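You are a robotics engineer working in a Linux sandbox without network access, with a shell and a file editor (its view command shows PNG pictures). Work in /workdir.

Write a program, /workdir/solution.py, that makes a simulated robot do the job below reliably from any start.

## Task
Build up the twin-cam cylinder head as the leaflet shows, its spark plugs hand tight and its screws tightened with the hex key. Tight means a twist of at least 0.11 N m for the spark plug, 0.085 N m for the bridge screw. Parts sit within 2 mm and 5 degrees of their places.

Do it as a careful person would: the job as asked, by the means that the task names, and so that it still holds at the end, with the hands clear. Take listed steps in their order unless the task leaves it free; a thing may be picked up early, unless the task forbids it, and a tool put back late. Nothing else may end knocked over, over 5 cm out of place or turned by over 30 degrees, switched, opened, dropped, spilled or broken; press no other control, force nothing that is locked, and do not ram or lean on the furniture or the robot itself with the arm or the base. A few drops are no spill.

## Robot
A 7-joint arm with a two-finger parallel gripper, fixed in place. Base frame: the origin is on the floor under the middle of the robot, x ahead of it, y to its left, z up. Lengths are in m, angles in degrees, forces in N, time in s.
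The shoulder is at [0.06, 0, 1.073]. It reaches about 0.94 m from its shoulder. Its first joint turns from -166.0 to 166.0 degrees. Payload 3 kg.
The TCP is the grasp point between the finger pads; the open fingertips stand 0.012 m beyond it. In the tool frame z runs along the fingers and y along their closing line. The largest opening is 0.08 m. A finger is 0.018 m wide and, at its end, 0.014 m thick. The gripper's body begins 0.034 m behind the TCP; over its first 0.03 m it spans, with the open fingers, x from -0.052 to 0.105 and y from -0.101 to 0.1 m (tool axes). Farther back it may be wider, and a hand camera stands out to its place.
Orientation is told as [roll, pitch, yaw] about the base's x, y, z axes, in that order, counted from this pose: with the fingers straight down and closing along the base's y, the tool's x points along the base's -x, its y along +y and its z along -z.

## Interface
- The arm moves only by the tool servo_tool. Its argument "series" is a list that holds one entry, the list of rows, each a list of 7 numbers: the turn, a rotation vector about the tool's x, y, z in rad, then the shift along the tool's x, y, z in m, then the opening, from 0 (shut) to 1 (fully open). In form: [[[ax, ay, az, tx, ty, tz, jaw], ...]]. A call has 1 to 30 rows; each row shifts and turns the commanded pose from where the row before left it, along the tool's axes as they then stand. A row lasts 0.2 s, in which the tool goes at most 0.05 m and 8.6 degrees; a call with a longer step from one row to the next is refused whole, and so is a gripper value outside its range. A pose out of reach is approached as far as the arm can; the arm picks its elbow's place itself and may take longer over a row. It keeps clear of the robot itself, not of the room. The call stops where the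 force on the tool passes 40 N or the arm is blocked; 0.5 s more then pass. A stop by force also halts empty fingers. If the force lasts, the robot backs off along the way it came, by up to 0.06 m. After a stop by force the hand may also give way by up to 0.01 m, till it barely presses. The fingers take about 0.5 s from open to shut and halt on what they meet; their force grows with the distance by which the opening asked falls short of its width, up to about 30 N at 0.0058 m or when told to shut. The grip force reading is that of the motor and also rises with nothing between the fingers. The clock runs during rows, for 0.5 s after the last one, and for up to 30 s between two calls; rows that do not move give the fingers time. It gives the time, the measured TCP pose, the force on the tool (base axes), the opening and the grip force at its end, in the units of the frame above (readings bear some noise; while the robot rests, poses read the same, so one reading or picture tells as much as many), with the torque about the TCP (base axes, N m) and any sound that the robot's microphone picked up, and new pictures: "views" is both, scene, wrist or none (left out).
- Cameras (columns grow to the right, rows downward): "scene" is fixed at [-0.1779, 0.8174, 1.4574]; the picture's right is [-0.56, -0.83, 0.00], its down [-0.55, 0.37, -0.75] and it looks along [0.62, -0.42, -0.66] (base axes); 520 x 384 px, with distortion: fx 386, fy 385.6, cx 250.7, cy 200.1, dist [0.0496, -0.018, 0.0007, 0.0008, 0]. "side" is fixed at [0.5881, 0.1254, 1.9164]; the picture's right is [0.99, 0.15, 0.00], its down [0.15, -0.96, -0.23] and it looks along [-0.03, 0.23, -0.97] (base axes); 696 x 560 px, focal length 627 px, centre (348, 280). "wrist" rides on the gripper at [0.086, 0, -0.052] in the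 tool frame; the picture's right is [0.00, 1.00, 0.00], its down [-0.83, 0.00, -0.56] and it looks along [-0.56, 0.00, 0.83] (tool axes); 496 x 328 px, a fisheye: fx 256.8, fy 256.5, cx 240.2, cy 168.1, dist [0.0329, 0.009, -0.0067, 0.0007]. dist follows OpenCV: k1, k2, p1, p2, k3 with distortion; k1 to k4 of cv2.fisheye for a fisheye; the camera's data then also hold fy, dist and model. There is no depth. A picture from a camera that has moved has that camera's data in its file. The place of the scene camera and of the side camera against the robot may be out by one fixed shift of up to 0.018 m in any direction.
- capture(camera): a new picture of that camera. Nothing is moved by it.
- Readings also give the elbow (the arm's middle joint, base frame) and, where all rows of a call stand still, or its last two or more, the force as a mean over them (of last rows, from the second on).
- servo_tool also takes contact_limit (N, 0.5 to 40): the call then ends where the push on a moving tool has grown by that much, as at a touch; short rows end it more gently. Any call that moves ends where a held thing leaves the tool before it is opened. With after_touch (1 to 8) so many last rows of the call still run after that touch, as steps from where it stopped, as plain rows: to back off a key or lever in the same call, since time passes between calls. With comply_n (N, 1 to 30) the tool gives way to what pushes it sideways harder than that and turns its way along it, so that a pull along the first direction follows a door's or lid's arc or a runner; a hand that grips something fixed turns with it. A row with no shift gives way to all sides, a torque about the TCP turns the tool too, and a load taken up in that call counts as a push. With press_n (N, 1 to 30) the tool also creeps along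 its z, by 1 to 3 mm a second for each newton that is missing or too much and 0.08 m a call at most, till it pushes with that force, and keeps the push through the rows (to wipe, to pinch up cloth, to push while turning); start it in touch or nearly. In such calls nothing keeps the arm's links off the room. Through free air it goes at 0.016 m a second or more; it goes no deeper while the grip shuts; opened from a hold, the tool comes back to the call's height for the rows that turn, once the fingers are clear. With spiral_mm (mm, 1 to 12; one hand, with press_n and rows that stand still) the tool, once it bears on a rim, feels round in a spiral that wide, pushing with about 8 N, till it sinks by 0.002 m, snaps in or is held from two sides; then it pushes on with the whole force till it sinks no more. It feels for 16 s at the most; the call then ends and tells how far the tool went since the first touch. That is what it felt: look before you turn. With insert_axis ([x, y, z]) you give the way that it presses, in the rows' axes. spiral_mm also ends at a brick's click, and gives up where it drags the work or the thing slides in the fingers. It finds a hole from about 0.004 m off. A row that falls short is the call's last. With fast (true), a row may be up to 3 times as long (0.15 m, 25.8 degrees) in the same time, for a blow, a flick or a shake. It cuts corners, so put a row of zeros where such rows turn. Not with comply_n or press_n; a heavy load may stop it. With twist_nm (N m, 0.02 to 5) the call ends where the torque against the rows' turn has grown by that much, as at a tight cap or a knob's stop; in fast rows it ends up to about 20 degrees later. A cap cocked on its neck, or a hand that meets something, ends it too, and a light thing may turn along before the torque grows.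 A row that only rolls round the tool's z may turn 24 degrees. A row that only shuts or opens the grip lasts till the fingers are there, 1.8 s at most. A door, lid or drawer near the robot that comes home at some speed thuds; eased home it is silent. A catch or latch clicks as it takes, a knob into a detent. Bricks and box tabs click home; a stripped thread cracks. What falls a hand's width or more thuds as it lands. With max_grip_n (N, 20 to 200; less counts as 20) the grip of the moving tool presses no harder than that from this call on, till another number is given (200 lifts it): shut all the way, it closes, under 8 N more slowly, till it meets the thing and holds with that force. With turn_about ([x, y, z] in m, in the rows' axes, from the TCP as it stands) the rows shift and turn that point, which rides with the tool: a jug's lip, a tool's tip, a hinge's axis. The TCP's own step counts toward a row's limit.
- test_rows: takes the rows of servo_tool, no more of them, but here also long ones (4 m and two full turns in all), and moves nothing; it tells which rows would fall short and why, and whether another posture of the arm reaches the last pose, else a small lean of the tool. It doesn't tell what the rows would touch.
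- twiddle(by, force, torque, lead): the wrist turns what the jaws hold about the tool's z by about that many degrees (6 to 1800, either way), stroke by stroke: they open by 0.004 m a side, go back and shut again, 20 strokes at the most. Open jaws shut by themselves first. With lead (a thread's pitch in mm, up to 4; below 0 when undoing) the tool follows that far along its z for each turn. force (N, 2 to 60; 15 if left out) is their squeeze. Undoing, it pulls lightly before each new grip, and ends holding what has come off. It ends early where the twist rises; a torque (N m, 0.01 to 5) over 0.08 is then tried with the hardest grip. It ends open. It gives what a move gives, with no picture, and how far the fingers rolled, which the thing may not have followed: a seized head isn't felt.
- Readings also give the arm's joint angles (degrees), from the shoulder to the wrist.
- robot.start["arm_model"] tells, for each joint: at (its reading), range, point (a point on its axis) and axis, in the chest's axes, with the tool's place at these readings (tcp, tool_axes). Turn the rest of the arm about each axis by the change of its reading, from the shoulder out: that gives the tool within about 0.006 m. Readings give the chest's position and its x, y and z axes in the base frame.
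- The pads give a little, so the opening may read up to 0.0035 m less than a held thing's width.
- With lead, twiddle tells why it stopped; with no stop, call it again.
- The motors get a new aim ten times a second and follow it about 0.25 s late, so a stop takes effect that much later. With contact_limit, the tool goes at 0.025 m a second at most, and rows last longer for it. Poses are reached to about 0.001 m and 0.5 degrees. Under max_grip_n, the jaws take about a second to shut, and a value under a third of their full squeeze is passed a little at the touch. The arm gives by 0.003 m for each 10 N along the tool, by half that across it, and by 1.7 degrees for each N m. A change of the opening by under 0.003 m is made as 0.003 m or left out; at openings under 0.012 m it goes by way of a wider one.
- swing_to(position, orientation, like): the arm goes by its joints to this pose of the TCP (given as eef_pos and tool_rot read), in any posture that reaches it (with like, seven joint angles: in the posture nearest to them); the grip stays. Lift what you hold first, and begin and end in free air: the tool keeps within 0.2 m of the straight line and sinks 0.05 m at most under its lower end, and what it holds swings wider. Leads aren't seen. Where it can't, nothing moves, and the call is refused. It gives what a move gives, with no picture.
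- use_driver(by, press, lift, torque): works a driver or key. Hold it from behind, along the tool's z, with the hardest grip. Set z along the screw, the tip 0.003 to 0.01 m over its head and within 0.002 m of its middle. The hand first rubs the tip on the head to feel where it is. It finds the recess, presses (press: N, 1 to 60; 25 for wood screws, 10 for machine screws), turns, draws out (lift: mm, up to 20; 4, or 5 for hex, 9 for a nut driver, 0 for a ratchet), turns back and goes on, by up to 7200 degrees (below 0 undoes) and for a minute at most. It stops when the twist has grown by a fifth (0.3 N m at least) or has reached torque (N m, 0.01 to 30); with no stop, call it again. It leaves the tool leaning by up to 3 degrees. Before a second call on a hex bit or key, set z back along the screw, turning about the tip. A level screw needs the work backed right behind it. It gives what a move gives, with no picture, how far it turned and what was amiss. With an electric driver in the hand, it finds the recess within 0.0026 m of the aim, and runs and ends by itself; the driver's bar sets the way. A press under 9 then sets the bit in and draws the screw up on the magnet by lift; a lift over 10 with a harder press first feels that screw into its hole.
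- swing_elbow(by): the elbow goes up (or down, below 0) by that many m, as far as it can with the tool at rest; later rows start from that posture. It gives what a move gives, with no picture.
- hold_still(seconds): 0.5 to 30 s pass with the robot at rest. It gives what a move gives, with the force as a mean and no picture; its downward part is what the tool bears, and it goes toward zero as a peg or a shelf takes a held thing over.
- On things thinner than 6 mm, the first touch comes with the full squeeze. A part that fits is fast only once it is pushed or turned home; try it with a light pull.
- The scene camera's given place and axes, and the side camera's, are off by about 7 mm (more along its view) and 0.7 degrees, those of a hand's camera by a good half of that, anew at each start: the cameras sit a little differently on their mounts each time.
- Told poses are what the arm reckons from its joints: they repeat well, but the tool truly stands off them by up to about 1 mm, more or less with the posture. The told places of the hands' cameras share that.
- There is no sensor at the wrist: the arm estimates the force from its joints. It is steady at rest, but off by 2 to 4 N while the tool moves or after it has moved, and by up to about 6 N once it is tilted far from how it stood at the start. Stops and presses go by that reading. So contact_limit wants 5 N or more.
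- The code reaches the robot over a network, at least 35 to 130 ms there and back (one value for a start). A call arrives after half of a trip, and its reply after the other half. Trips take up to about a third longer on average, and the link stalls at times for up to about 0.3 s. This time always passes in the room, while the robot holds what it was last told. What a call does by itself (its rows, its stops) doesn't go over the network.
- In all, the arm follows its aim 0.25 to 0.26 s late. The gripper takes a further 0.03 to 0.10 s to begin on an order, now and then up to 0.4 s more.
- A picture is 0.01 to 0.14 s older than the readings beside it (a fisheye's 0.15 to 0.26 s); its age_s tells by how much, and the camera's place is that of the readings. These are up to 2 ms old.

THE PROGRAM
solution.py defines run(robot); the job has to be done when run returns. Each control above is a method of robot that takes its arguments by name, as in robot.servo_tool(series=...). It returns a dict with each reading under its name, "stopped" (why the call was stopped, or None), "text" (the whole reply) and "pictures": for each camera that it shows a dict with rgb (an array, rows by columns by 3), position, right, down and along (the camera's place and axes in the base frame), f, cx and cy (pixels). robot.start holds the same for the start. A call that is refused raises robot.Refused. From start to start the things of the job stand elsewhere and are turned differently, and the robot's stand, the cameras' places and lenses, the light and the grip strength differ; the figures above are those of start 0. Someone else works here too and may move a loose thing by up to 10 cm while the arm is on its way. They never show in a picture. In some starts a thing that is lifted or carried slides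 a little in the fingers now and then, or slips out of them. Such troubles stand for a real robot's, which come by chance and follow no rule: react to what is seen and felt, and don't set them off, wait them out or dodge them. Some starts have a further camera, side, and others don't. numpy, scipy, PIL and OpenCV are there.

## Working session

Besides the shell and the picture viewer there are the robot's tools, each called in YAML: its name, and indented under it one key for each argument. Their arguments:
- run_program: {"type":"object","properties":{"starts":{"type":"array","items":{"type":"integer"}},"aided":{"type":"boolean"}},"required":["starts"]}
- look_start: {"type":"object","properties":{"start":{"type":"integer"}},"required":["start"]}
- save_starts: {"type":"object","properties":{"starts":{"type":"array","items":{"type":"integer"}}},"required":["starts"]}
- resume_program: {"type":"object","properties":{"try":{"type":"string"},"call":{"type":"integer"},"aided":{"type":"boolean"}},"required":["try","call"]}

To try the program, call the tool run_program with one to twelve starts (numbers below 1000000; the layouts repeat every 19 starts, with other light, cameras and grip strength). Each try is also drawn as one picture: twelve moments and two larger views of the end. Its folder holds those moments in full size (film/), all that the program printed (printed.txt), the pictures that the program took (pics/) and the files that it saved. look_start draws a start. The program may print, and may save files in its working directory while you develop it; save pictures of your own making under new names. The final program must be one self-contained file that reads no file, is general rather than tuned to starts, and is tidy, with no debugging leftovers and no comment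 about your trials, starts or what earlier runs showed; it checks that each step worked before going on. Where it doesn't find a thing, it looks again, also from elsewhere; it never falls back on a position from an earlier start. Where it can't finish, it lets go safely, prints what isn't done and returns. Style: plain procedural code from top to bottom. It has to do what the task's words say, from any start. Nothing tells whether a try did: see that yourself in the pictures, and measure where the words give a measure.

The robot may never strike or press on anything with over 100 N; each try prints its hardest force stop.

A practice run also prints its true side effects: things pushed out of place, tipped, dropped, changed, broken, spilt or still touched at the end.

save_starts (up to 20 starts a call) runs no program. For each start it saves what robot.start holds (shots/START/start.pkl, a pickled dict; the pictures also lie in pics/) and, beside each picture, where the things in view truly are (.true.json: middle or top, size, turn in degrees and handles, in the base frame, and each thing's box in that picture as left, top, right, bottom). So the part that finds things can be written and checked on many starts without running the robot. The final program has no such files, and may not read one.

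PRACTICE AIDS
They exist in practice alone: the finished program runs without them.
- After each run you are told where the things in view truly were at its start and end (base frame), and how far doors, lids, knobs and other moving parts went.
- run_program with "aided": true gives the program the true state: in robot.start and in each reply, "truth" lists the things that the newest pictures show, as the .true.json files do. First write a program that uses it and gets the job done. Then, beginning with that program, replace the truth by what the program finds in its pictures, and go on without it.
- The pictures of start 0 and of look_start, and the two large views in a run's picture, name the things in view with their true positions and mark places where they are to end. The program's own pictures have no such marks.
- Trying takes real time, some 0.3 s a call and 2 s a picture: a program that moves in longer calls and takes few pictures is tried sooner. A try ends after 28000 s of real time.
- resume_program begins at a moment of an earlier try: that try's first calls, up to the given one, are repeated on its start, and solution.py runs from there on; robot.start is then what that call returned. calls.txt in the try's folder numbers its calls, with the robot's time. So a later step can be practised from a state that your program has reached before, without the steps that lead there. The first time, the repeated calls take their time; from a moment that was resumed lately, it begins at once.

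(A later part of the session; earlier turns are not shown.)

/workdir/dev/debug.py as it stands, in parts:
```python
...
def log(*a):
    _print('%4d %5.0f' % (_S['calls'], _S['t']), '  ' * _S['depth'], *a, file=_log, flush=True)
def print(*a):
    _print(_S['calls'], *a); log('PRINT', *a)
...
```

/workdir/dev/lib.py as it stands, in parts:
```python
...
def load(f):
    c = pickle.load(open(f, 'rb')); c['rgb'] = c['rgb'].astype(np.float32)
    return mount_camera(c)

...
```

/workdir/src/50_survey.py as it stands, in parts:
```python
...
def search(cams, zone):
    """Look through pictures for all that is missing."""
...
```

View /tmp/a.png

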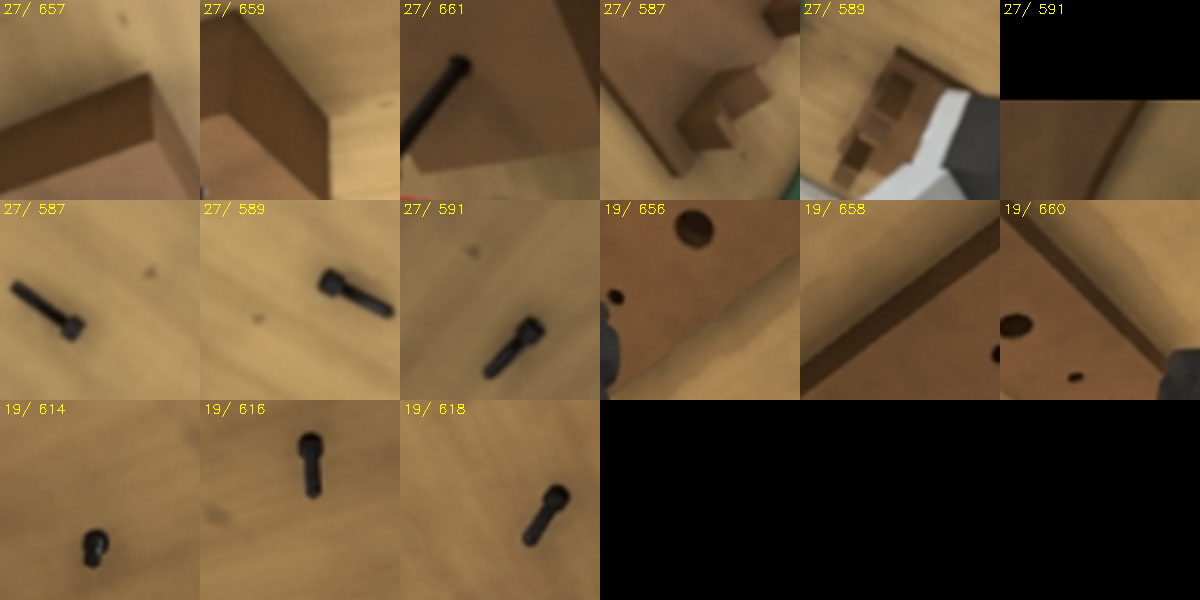

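```bash
cd /workdir && python3 - <<'E'
import glob,re,collections,numpy as np
D=collections.defaultdict(list)
for f in glob.glob('runs/02[789]*/log.txt'):
    prev=''
    for l in open(f):
        if 'FOUND' in l and 'refit' in prev:
            k=re.search(r'FOUND (.*?)<',l).group(1); D[k].append((float(re.search(r'-> (\S+)',prev).group(1)),f[5:16],l.split()[0],re.search(r'<(.*?)\|',l).group(1)))
        prev=l
for k,v in D.items():
    s=np.array([x[0] for x in v]); print(k,len(s),np.percentile(s,[0,2,10,25,50,90]).round(2))
print([x for x in D['screw'] if x[0]<0.7 and x[1] not in('028_start27','028_start19')])
E
W=170 dev/lg 028_start23 640 735 "refit\|search\|look_round\|forget\|best_pick -> {cost=inf\|recover" | head -34;  W=200 dev/lg 028_start23 112 140 "refit\|search\|look_round\|forget\|best_pick -> {cost=inf\|recover" | head -24
```

```text
leaflet 30 [0.5  0.5  0.56 0.68 0.72 0.81]
key 38 [0.6  0.6  0.63 0.65 0.7  0.78]
inlet cam 104 [0.59 0.62 0.69 0.7  0.73 0.76]
exhaust cam 30 [0.57 0.59 0.64 0.68 0.71 0.75]
block 30 [0.71 0.72 0.74 0.77 0.79 0.83]
rack 30 [0.8  0.8  0.83 0.85 0.92 0.97]
bridge 88 [0.51 0.53 0.91 0.97 0.99 1.  ]
plug 103 [0.59 0.69 0.73 0.75 0.79 0.83]
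large tappet 128 [0.62 0.65 0.68 0.73 0.78 0.85]
small tappet 137 [0.71 0.72 0.76 0.8  0.84 0.89]
screw 253 [0.46 0.52 0.74 0.89 0.94 0.98]
stand 31 [0.67 0.73 0.8  0.88 0.9  0.94]
[(0.6425, '027_start26', '57', '100.0 166.2 -79.5'), (0.5246, '028_start25', '333', '350.2 167.4 -78.5'), (0.5051, '029_start24', '441', '-113.5 -62.9 -78.5'), (0.6216, '029_start26', '57', '100.4 166.5 -79.5'), (0.4609, '028_start2/', '513', '82.6 94.5 -70.3')]
 642 1755 lower -> 0.0006202 <134.6 7.0 -57.2|-0.56 -0.05 -0.82> off [0.8 0.9 0.6]
 643 1757 * servo_tool <152.7 -13.3 -64.2|-0.57 -0.04 -0.82> 
 645 1759 find_again screw<132.5 1.3 -75.3|0.69 -0.72 -0.04>
 651 1775 FOUND screw<118.2 23.1 -74.9|0.53 -0.85 -0.06> TRUE-me [-39.5 -73.9 113.1] tilt 0 me 93.6
 651 1775 best_pick -> {cost=24.52 thing=screw<118.2 23.1 -74.9|0.53 -0.85 -0.06> number=292 tool=<132.7 10.5 -64.3|-0.79 -0.05 -0.61> way=} 
 651 1775 approach screw<118.2 23.1 -74.9|0.53 -0.85 -0.06> <132.7 10.5 -64.3|-0.79 -0.05 -0.61> 0.039 
 657 1794 * servo_tool <137.6 16.2 -50.8|-0.78 -0.01 -0.63> the wrist leant on something, up to 43 N | stopped in row 2: the arm was blocked (hand on something outside); 
 657 1794 lower -> 0.01352 <137.6 16.2 -50.8|-0.78 -0.01 -0.63> off [ 7.2 0.9 13.5]
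 664 1814 PRINT Trying again: the fingers met something on the way to the screw
 664 1814 best_pick -> {cost=28.36 thing=screw<119.0 23.4 -74.9|0.50 -0.86 -0.06> number=278 tool=<132.5 10.4 -65.9|-0.79 -0.02 -0.61> way=} 
 664 1814 approach screw<119.0 23.4 -74.9|0.50 -0.86 -0.06> <132.5 10.4 -65.9|-0.79 -0.02 -0.61> 0.039 
 669 1832 * servo_tool <138.4 16.2 -50.0|-0.78 -0.02 -0.63> the wrist leant on something, up to 42 N | stopped in row 14: the arm was blocked (hand on something outside);
 670 1834 * servo_tool <139.5 17.1 -49.3|-0.78 -0.01 -0.63> the wrist leant on something, up to 41 N | stopped in row 6: the arm was blocked (hand on something outside); 
 670 1834 lower -> 0.01659 <139.5 17.1 -49.3|-0.78 -0.01 -0.63> off [ 9.7 0.2 16.6]
 677 1854 PRINT Trying again: the fingers met something on the way to the screw
 677 1854 best_pick -> {cost=34.38 thing=screw<119.2 23.0 -74.9|0.51 -0.86 -0.06> number=278 tool=<132.8 10.1 -65.9|-0.79 -0.03 -0.61> way=} 
 677 1854 approach screw<119.2 23.0 -74.9|0.51 -0.86 -0.06> <132.8 10.1 -65.9|-0.79 -0.03 -0.61> 0.039 
 683 1873 * servo_tool <137.3 15.1 -53.8|-0.78 -0.02 -0.62> the wrist leant on something, up to 46 N | stopped in row 3: the arm was blocked (hand on something outside); 
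 683 1873 lower -> 0.01209 <137.3 15.1 -53.8|-0.78 -0.02 -0.62> off [ 6.6 0.1 12.1]
 690 1894 PRINT Trying again: the fingers met something on the way to the screw
 690 1894 best_pick -> {cost=40.34 thing=screw<119.2 23.4 -74.9|0.50 -0.86 -0.06> number=278 tool=<132.6 10.3 -65.9|-0.79 -0.02 -0.61> way=} 
 690 1894 approach screw<119.2 23.4 -74.9|0.50 -0.86 -0.06> <132.6 10.3 -65.9|-0.79 -0.02 -0.61> 0.039 
 696 1912 * servo_tool <139.1 16.4 -53.6|-0.78 -0.02 -0.62> the wrist leant on something, up to 43 N | stopped in row 2: the arm was blocked (hand on something outside); 
 696 1912 lower -> 0.01228 <139.1 16.4 -53.6|-0.78 -0.02 -0.62> off [ 8.8 0. 12.3]
 703 1933 PRINT Trying again: the fingers met something on the way to the screw
 703 1933 best_pick -> {cost=46.39 thing=screw<119.4 23.1 -74.9|0.51 -0.86 -0.06> number=278 tool=<132.9 10.2 -65.9|-0.79 -0.03 -0.61> way=} 
 703 1933 approach screw<119.4 23.1 -74.9|0.51 -0.86 -0.06> <132.9 10.2 -65.9|-0.79 -0.03 -0.61> 0.039 
 709 1952 * servo_tool <137.3 15.7 -56.1|-0.78 -0.02 -0.62> the wrist leant on something, up to 42 N | stopped in row 6: the arm was blocked (hand on something outside); 
 709 1952 lower -> 0.009776 <137.3 15.7 -56.1|-0.78 -0.02 -0.62> off [7.3 0.6 9.8]
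 716 1973 PRINT Trying again: the fingers met something on the way to the screw
 716 1973 best_pick -> {cost=52.33 thing=screw<119.2 23.2 -74.9|0.50 -0.86 -0.06> number=278 tool=<132.7 10.1 -65.8|-0.79 -0.02 -0.61> way=} 
 716 1973 approach screw<119.2 23.2 -74.9|0.50 -0.86 -0.06> <132.7 10.1 -65.8|-0.79 -0.02 -0.61> 0.039 
 722 1993 * servo_tool <136.1 14.8 -57.5|-0.78 -0.01 -0.62> the wrist leant on something, up to 44 N | stopped in row 5: the arm was blocked (hand on something outside); 
 722 1993 lower -> 0.008371 <136.1 14.8 -57.5|-0.78 -0.01 -0.62> off [5.7 0.9 8.4]
 113 420 * swing_elbow <499.8 -46.1 -21.5|0.67 0.11 -0.73> out of reach, approached as far as the arm can: row 1
 117 425 lower -> 0.04061 <494.3 -46.2 -24.8|0.66 0.10 -0.74> off [ 22.1 -21.8 40.6]
 119 427 PRINT Trying again: the arm did not get there: None
 119 427 best_pick -> {cost=30.03 thing=plug<429.0 -19.6 -71.8|0.81 -0.59 0> number=233 tool=<463.3 -46.4 -65.4|0.67 0.10 -0.73> way=[ 0.566 -0.565 1. ]} 
 119 427 approach plug<429.0 -19.6 -71.8|0.81 -0.59 0> <463.3 -46.4 -65.4|0.67 0.10 -0.73> 0.058 [ 0.566 -0.565 1. ]
 122 434 * swing_elbow <498.3 -46.0 -20.0|0.68 0.11 -0.73> out of reach, approached as far as the arm can: row 1
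 126 439 lower -> 0.03721 <493.2 -46.7 -28.2|0.67 0.10 -0.74> off [ 20.8 -21.5 37.2]
 128 441 PRINT Trying again: the arm did not get there: None
 128 441 best_pick -> {cost=36.03 thing=plug<429.1 -19.2 -71.8|0.81 -0.59 0> number=233 tool=<463.3 -46.2 -65.4|0.67 0.10 -0.73> way=[ 0.566 -0.565 1. ]} 
 128 441 approach plug<429.1 -19.2 -71.8|0.81 -0.59 0> <463.3 -46.2 -65.4|0.67 0.10 -0.73> 0.058 [ 0.566 -0.565 1. ]
 131 450 * swing_elbow <499.5 -46.5 -20.4|0.67 0.10 -0.73> out of reach, approached as far as the arm can: row 1
 135 455 lower -> 0.0331 <489.2 -46.7 -32.3|0.67 0.11 -0.73> off [ 18. -18.7 33.1]
 137 457 PRINT Trying again: the arm did not get there: None
 137 457 best_pick -> {cost=42.04 thing=plug<428.8 -19.4 -71.8|0.81 -0.59 0> number=233 tool=<463.2 -46.1 -65.4|0.67 0.11 -0.73> way=[ 0.566 -0.565 1. ]} 
 137 457 approach plug<428.8 -19.4 -71.8|0.81 -0.59 0> <463.2 -46.1 -65.4|0.67 0.11 -0.73> 0.058 [ 0.566 -0.565 1. ]
 140 466 * swing_elbow <499.3 -46.0 -20.3|0.68 0.11 -0.73> out of reach, approached as far as the arm can: row 1
```

```bash
cd /workdir && awk '($1>=110 && $1<=119) || ($1>=140 && $1<=147) || ($1>=653 && $1<=658)' runs/028_start23/all.txt | sed 's/  */ /g; s/ T \[[^]]*\]//; s/rot \[[^]]*\]//' | cut -c1-330; python3 - <<'E'
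import pickle,numpy as np
np.set_printoptions(suppress=True,precision=2)
c,(a,r,t),tr=pickle.load(open('/workdir/runs/028_start23/'+sorted(f for f in __import__('os').listdir('/workdir/runs/028_start23') if f.startswith('c065'))[1],'rb'))
H=np.linalg.inv(r['head'])
print([(x['kind'],((H@x['pose'])[:3,3]*1000).round().tolist(),(H@x['pose'])[:2,0].round(2).tolist()) for x in t if x['kind'] in('key','stand','block','leaflet','rack')])
E
ls runs/028_start23/film | head -20
```

```text
110 servo_tool 409.3 <-42.1 0.5 96.3|-0.00 0.01 -1.00>  F [ 0. 0.3 -1.5] open 79.6 g 0.1 J [ 27 14 -4 125 2 41 -28] {'views': 'wrist'} 4 
111 servo_tool 418.3 <499.9 -46.3 -21.9|0.67 0.11 -0.73>  F [-4.3 0.9 0.2] open 79.6 g 0.1 J [ -10 83 -6 36 -30 24 -130] {} 22 
112 servo_tool 419.2 <499.8 -46.1 -21.4|0.67 0.11 -0.73>  F [-3.8 1.3 0.1] open 79.6 g 0.0 J [ -10 83 -6 36 -30 24 -130] {'views': 'wrist'} 2 
113 swing_elbow 420.1 <499.8 -46.1 -21.5|0.67 0.11 -0.73>  F [-3.7 1.1 0.1] open 79.6 g 0.0 J [ -10 83 -6 36 -30 24 -130] {'by': 0.2} out of reach, approached as far as the arm can: row 1
114 servo_tool 421.5 <499.8 -46.1 -21.5|0.67 0.11 -0.73>  F [-3.8 1.2 -0.1] open 57.6 g 0.0 J [ -10 83 -6 36 -30 24 -130] {} 3 
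115 servo_tool 422.3 <495.4 -46.2 -23.3|0.66 0.11 -0.74>  F [-1.9 -1.3 5.4] open 57.6 g 0.1 J [ -10 81 -7 40 -30 23 -128] {} 1 
116 servo_tool 423.4 <494.2 -46.2 -24.6|0.66 0.11 -0.74>  F [-3.7 -0.4 3.3] open 57.6 g 0.0 J [ -10 80 -7 41 -30 22 -128] {'contact_limit': 6} 18 stopped in row 3: force changed by as much as was asked; the commanded pose now lies on the row's line, as far along as the tool got
117 servo_tool 424.6 <494.3 -46.2 -24.8|0.66 0.10 -0.74>  F [-4.7 1.2 1. ] open 57.6 g 0.0 J [ -10 81 -7 41 -30 23 -128] {'contact_limit': 6} 17 stopped in row 3: force changed by as much as was asked; the commanded pose now lies on the row's line, as far along as the tool got
118 servo_tool 425.9 <509.4 -47.1 -4.4|0.68 0.10 -0.73>  F [-4.5 -0.8 0. ] open 57.6 g 0.0 J [ -8 87 -15 28 -14 28 -137] {} 4 out of reach, approached as far as the arm can: row 3 (row 3: the arm is stretched; short by 0.013 m and 0.0 degrees)
119 servo_tool 426.6 <509.9 -47.5 -2.6|0.68 0.10 -0.73>  F [-4.1 -0.5 -0.3] open 57.6 g 0.1 J [ -8 90 -16 22 -12 31 -139] {} 2 out of reach, approached as far as the arm can: row 1 (row 1: the arm is stretched; short by 0.011 m and 0.0 degrees)
140 swing_elbow 466.0 <499.3 -46.0 -20.3|0.68 0.11 -0.73>  F [-5.2 -0.6 0.4] open 79.6 g 0.0 J [ -6 82 -16 39 -16 22 -134] {'by': 0.2} out of reach, approached as far as the arm can: row 1
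141 servo_tool 467.4 <499.3 -46.0 -20.3|0.68 0.11 -0.73>  F [-5.4 -0.7 0.4] open 57.6 g 0.1 J [ -6 82 -16 39 -16 22 -134] {} 3 
142 servo_tool 468.3 <494.6 -46.5 -26.7|0.67 0.10 -0.73>  F [-4.8 -1.9 1.2] open 57.6 g 0.1 J [ -5 81 -17 42 -17 20 -132] {} 1 
143 servo_tool 469.9 <486.2 -46.1 -34.2|0.67 0.11 -0.73>  F [-3.9 -0.1 1. ] open 57.6 g 0.0 J [ -4 80 -18 47 -18 18 -130] {'contact_limit': 6} 17 stopped in row 5: force changed by as much as was asked; the commanded pose now lies on the row's line, as far along as the tool got
144 servo_tool 473.3 <463.8 -45.5 -65.7|0.67 0.10 -0.73>  F [-3.5 -0.4 2.2] open 57.6 g 0.1 J [ -1 79 -21 53 -19 13 -125] {'contact_limit': 6} 14 
145 servo_tool 475.1 <463.8 -45.5 -65.5|0.67 0.10 -0.73>  F [-4.1 -1.1 2. ] open 20.2 g 22.0 J [ -1 79 -21 54 -19 13 -125] {} 3 
146 servo_tool 476.3 <483.2 -46.2 -40.2|0.67 0.11 -0.73>  F [-4.5 1.3 -1.6] open 20.2 g 21.4 J [ -4 80 -18 47 -18 17 -129] {} 3 
147 servo_tool 482.9 <-319.8 19.1 -18.2|0.11 -0.53 -0.84>  F [ 1.2 -0.4 1. ] open 20.2 g 21.5 J [ 62 40 -11 100 5 73 -19] {} 30 
653 servo_tool 1787.2 <131.5 10.7 -19.9|-0.79 -0.04 -0.61>  F [ 1. -0.1 -0.1] open 79.6 g 0.0 J [-12 74 24 46 12 101 45] {'views': 'wrist'} 2 
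654 servo_tool 1788.6 <131.5 10.7 -19.9|-0.79 -0.04 -0.61>  F [ 1. -0.1 -0.2] open 39.6 g 0.1 J [-12 74 24 46 12 101 45] {} 3 
655 servo_tool 1789.4 <133.6 10.6 -25.1|-0.79 -0.02 -0.62>  F [ 2.4 -0.4 0.7] open 39.6 g 0.0 J [-13 74 24 48 12 99 45] {} 1 
656 servo_tool 1792.7 <136.1 14.8 -51.9|-0.78 -0.02 -0.63>  F [2.5 0. 1.9] open 39.6 g 0.1 J [-11 79 23 41 12 100 45] {'contact_limit': 6} 14 the wrist leant on something, up to 37 N
657 servo_tool 1793.6 <137.6 16.2 -50.8|-0.78 -0.01 -0.63>  F [ 0.4 0.7 -0.2] open 39.6 g 0.1 J [-11 79 23 41 12 100 45] {'contact_limit': 6} 8 the wrist leant on something, up to 43 N | stopped in row 2: the arm was blocked (hand on something outside); the commanded pose is now the measured one
658 servo_tool 1794.8 <137.7 15.5 -12.4|-0.78 -0.01 -0.63>  F [ 2.3 1.6 -0.1] open 39.6 g 0.0 J [-12 73 23 47 12 100 46] {} 3 the wrist leant on something, up to 8 N
[('leaflet', [-4.0, 189.0, -82.0], [1.0, 0.04]), ('block', [275.0, -146.0, -82.0], [1.0, -0.0]), ('rack', [-299.0, 79.0, -82.0], [1.0, 0.03]), ('stand', [326.0, 13.0, -82.0], [-0.35, 0.94])]
00_0s.png
01_39s.png
02_84s.png
03_161s.png
04_238s.png
05_450s.png
06_660s.png
07_944s.png
08_1311s.png
09_1535s.png
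10_1794s.png
11_2017s.png
```

```bash
cd /workdir; wc -l src/*; cat src/10_geometry* src/20_arm*
```

```text
   155 src/10_geometry.py
   142 src/20_arm.py
   100 src/30_edges.py
   170 src/35_shapes.py
   135 src/40_head.py
    55 src/45_find_head.py
   252 src/50_survey.py
   235 src/60_plan.py
   121 src/65_move.py
   330 src/70_handle.py
   193 src/75_drag.py
   238 src/80_job.py
  2126 total
"""Builds up the twin-cam cylinder head: plugs, tappets, camshafts, bridges, screws.

Lengths are in m and angles in degrees; a pose is a 4 x 4 matrix in the base frame.
"""
import cv2
import numpy as np
from scipy.ndimage import gaussian_filter1d, maximum_filter1d, minimum_filter1d
from scipy.optimize import least_squares
from scipy.spatial import ConvexHull
from scipy.spatial.transform import Rotation

X, Y, Z = np.eye(3)
SHOULDER = np.array([0.06, 0.0, 1.073])
STRETCH = 0.716                 # from the shoulder to the wrist, with the elbow nearly straight

arm = {}        # the robot, its newest readings and its kinematics
room = {}       # the camera's mount, the head's pose, the bench's height
things = []     # what has been found: kind, pose, and whether it is fitted


class Trouble(Exception):
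    """A step did not work out, and may be tried again."""


class Lost(Exception):
    """The job cannot be finished."""


# ---------------------------------------------------------------- poses

def unit(v):
    v = np.asarray(v, float)
    return v / (np.linalg.norm(v, axis=-1, keepdims=True) + 1e-12)


def frame(rotation=np.eye(3), place=(0, 0, 0)):
    pose = np.eye(4)
    pose[:3, :3], pose[:3, 3] = rotation, place
    return pose


def shift(*place):
    return frame(place=np.ravel(place))


def turn(axis, degrees):
    return frame(Rotation.from_rotvec(unit(axis) * np.radians(degrees)).as_matrix())


def nudge(x):
    """The pose of a shift x[:3] and a rotation vector x[3:6] (rad)."""
    return frame(Rotation.from_rotvec(x[3:6]).as_matrix(), x[:3])


def inverse(pose):
    return np.linalg.inv(pose)


def apply(pose, points):
    return np.asarray(points, float) @ pose[:3, :3].T + pose[:3, 3]


def angle(a, b):
    return np.degrees(np.arccos(np.clip((unit(a) * unit(b)).sum(-1), -1, 1)))


def heading(v):
    return np.degrees(np.arctan2(v[1], v[0]))


def wrap(degrees):
    return (degrees + 180) % 360 - 180


def azimuth(place):
    return heading(place - SHOULDER)


def radius(place):
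    return np.linalg.norm((place - SHOULDER)[..., :2], axis=-1)


def apart(a, b):
    """How far two poses differ: m and degrees."""
    d = inverse(a) @ b
    return np.linalg.norm(d[:3, 3]), np.degrees(Rotation.from_matrix(d[:3, :3]).magnitude())


def swing(a, b):
    """The shortest turn that takes direction a to direction b."""
    across = np.cross(a, b)
    return turn(across if np.linalg.norm(across) > 1e-9 else X, angle(a, b))


DOWN = turn(Y, 180)     # the tool with its fingers straight down


def posture(place, spin, lean=0.0):
    """A tool pose: spun from the radial direction, its fingers leaning outward."""
    return shift(place) @ turn(Z, azimuth(place)) @ turn(Y, -lean) @ turn(Z, spin) @ DOWN


# ---------------------------------------------------------------- cameras

def camera(picture):
    axes = np.array([picture['right'], picture['down'], picture['along']], float).T
    return dict(rgb=picture['rgb'].astype(np.float32),
                pose=frame(Rotation.from_matrix(axes).as_matrix(), picture['position']),
                focal=np.array([picture['f'], picture.get('fy', picture['f'])]),
                centre=np.array([picture['cx'], picture['cy']]),
                dist=np.array(picture.get('dist', np.zeros(5)), float),
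                fisheye=picture.get('model') == 'fisheye')


def project(cam, points):
    q = apply(inverse(cam['pose']), points)
    k, r = cam['dist'], np.hypot(q[..., 0], q[..., 1]) + 1e-12
    if cam['fisheye']:
        t = np.minimum(np.arctan2(r, q[..., 2]), 1.45)
        bent = t * (1 + k[0] * t ** 2 + k[1] * t ** 4 + k[2] * t ** 6 + k[3] * t ** 8)
    else:
        t = np.minimum(r / np.maximum(q[..., 2], 1e-6), 1.5)
        bent = t * (1 + k[0] * t ** 2 + k[1] * t ** 4)
    return cam['centre'] + cam['focal'] * q[..., :2] * (bent / r)[..., None]


def rays(cam, pixels):
    u = (np.asarray(pixels, float) - cam['centre']) / cam['focal']
    k, bent = cam['dist'], np.linalg.norm(u, axis=-1) + 1e-12
    t = bent
    for _ in range(8):
        higher = k[2] * t ** 6 + k[3] * t ** 8 if cam['fisheye'] else 0
        t = bent / (1 + k[0] * t ** 2 + k[1] * t ** 4 + higher)
    t = t if cam['fisheye'] else np.arctan(t)
    local = np.concatenate([u * (np.sin(t) / bent)[..., None], np.cos(t)[..., None]], -1)
    return local @ cam['pose'][:3, :3].T


def on_level(cam, pixels, z):
    way, eye = rays(cam, pixels), cam['pose'][:3, 3]
    return eye + way * ((z - eye[2]) / np.minimum(way[..., 2], -1e-3))[..., None]


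def sample(image, pixels):
    """The image's values at these pixels; zero outside it."""
    flat = pixels.reshape(int(np.prod(pixels.shape[:-2])), pixels.shape[-2], 2).astype(np.float32)
    values = cv2.remap(image, flat[..., 0], flat[..., 1], cv2.INTER_LINEAR) if flat.size else np.zeros(0)
    return values.reshape(pixels.shape[:-1] + image.shape[2:])


def grid(half_x, half_y, step):
    x, y = np.meshgrid(np.arange(-half_x, half_x + step / 2, step), np.arange(-half_y, half_y + step / 2, step))
    return np.stack([x, y, 0 * x], -1)


# ---------------------------------------------------------------- the arm

def call(name, **arguments):
    """Use one of the robot's controls and keep its readings."""
    try:
        reply = getattr(arm['robot'], name)(**arguments)
    except arm['robot'].Refused as refusal:
        raise Trouble(refusal)
    take_readings(reply)
    return reply


def take_readings(reply):
    if 'eef_pos' in reply:
        rotation = Rotation.from_euler('xyz', reply['tool_rot'], degrees=True).as_matrix()
        arm.update(pose=frame(rotation, reply['eef_pos']) @ DOWN, opening=reply['opening'],
                   force=np.array(reply['wrist_force']), joints=np.array(reply['joint angles']))


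def chain(joints):
    """Tool poses, joint axes and joint points for rows of joint angles."""
    model = arm['model']
    rotation, offset = np.tile(np.eye(3), (len(joints), 1, 1)), np.tile(arm['chest'], (len(joints), 1))
    axes, points = [], []
    for j in range(7):
        axes.append(rotation @ unit(model['axis'][j]))
        points.append(rotation @ np.array(model['point'][j]) + offset)
        step = Rotation.from_rotvec(axes[j] * np.radians(joints[:, j:j + 1] - model['at'][j])).as_matrix()
        rotation = step @ rotation
        offset = np.einsum('nij,nj->ni', step, offset - points[j]) + points[j]
    poses = np.tile(np.eye(4), (len(joints), 1, 1))
    poses[:, :3, :3] = rotation @ Rotation.from_matrix(np.array(model['tool_axes']).T).as_matrix()
    poses[:, :3, 3] = rotation @ np.array(model['tcp']) + offset
    return poses, np.stack(axes, 1), np.stack(points, 1)


def spin_of(pose):
    """The tool's turn about its own axis, counted from the radial direction, within the last joint's range."""
    upright = swing(pose[:3, 2], -Z) @ pose
    return wrap(heading(-upright[:3, 0]) - azimuth(pose[:3, 3]) - 45) + 45


def solve_joints(poses, seeds=None):
    """Joint angles, elbow up, for each tool pose, and whether the pose is reached well inside the joints' ranges."""
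    poses = np.array(poses)
    low, high = np.array(arm['model']['range']).T + [[7], [-7]]
    high[3], low[3] = 168, 29
    easy = np.array([[azimuth(p[:3, 3]), 30, 0, 105, 0, 50, -spin_of(p)] for p in poses])
    joints = np.clip(easy if seeds is None else seeds, low, high)
    for n in range(45):
        now, axes, points = chain(joints)
        miss = np.concatenate([poses[:, :3, 3] - now[:, :3, 3], 0.2 * Rotation.from_matrix(
            poses[:, :3, :3] @ now[:, :3, :3].transpose(0, 2, 1)).as_rotvec()], 1)
        slope = np.concatenate([np.cross(axes, now[:, None, :3, 3] - points), 0.2 * axes], 2).transpose(0, 2, 1)
        pull = np.radians(easy - joints) * np.array([0.1, 0, 0.3, 0, 0.05, 0, 0]) * (n < 25 and seeds is None)
        free = np.ones_like(joints)
        for _ in range(2):
            used = slope * free[:, None]
            rest = miss - np.einsum('nij,nj->ni', used, pull)
            gain = np.linalg.solve(used @ used.transpose(0, 2, 1) + 2e-4 * np.eye(6), rest[..., None])
            step = np.degrees((used.transpose(0, 2, 1) @ gain)[..., 0] + pull * free)
            free = free * ~(((joints <= low) & (step < 0)) | ((joints >= high) & (step > 0)))
        step *= np.minimum(1, 15 / (np.abs(step).max(1, keepdims=True) + 1e-9))
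        joints = np.clip(joints + step, low, high)
    return joints, np.linalg.norm(miss, axis=1) < 0.0004


def rows_along(poses, step=0.04, start=None):
    """Rows that take the tool through these poses in straight lines."""
    rows, here = [], arm['pose'] if start is None else start
    for goal in poses:
        spin = Rotation.from_matrix(here[:3, :3].T @ goal[:3, :3]).as_rotvec()
        way = goal[:3, 3] - here[:3, 3]
        n = int(max(1, np.ceil(np.linalg.norm(way) / step), np.ceil(np.degrees(np.linalg.norm(spin)) / 8)))
        for i in range(n):
            axes = here[:3, :3] @ Rotation.from_rotvec(spin * i / n).as_matrix()
            rows.append([*map(float, spin / n), *map(float, axes.T @ way / n), arm['jaw']])
        here = goal
    return rows


def still(n=1):
    return [[0.0] * 6 + [arm['jaw']] for _ in range(n)]


def send(rows, **options):
    for i in range(0, len(rows), 30):
        reply = call('servo_tool', series=[rows[i:i + 30]], **options)
        if reply['stopped']:
            break
    return reply


def move(*poses, step=0.04):
    """Go through free air in straight lines."""
    for way in (poses, poses[-1:]):
        reply = send(rows_along(way, step))
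        off, askew = apart(arm['pose'], poses[-1])
        if reply['stopped'] or off > 0.03:
            break
        if off < 0.004 and askew < 2:
            return
    raise Trouble('the arm did not get there: %s' % reply['stopped'])


def settle(goal, tolerance=0.0004):
    """Come to a pose exactly. The arm ignores very short steps, so it comes in anew from a little above."""
    for _ in range(4):
        off, askew = apart(arm['pose'], goal)
        if off < tolerance and askew < 0.3:
            return
        above = shift(0, 0, 0.004) @ goal
        wide = [above @ turn((1, 1, 1), 1.5)] if askew >= 0.3 else []
        if send(rows_along(wide + [above, goal]) + still())['stopped']:
            raise Trouble('the arm met something')


def set_jaws(opening, **options):
    arm['jaw'] = float(np.clip(opening / 0.08, 0, 1))
    return send(still(3), **options)


def lower(goal, limit=6):
    """Go slowly to a pose, and stop at a touch. Tells how far above that pose the tool ends."""
    for _ in range(2):
        way = arm['pose'][:3, 3] - goal[:3, 3]
        near = shift(way * min(1, 0.008 / np.linalg.norm(way))) @ goal
        rows = rows_along([near], 0.004) if np.linalg.norm(way) > 0.009 else []
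        send(rows + rows_along([goal], 0.0015, near if rows else None), contact_limit=limit)
        short = arm['pose'][2, 3] - goal[2, 3]
        if short < 0.002:
            break
    return short


def push_down(force, rows=None, **options):
    """Press straight down with a force, through some rows or at rest."""
    return send(rows or still(8), press_n=force, insert_axis=(-arm['pose'][2, :3]).tolist(), **options)


def rise(height, way=Z):
    move(shift(height * way) @ arm['pose'], step=0.015)
```

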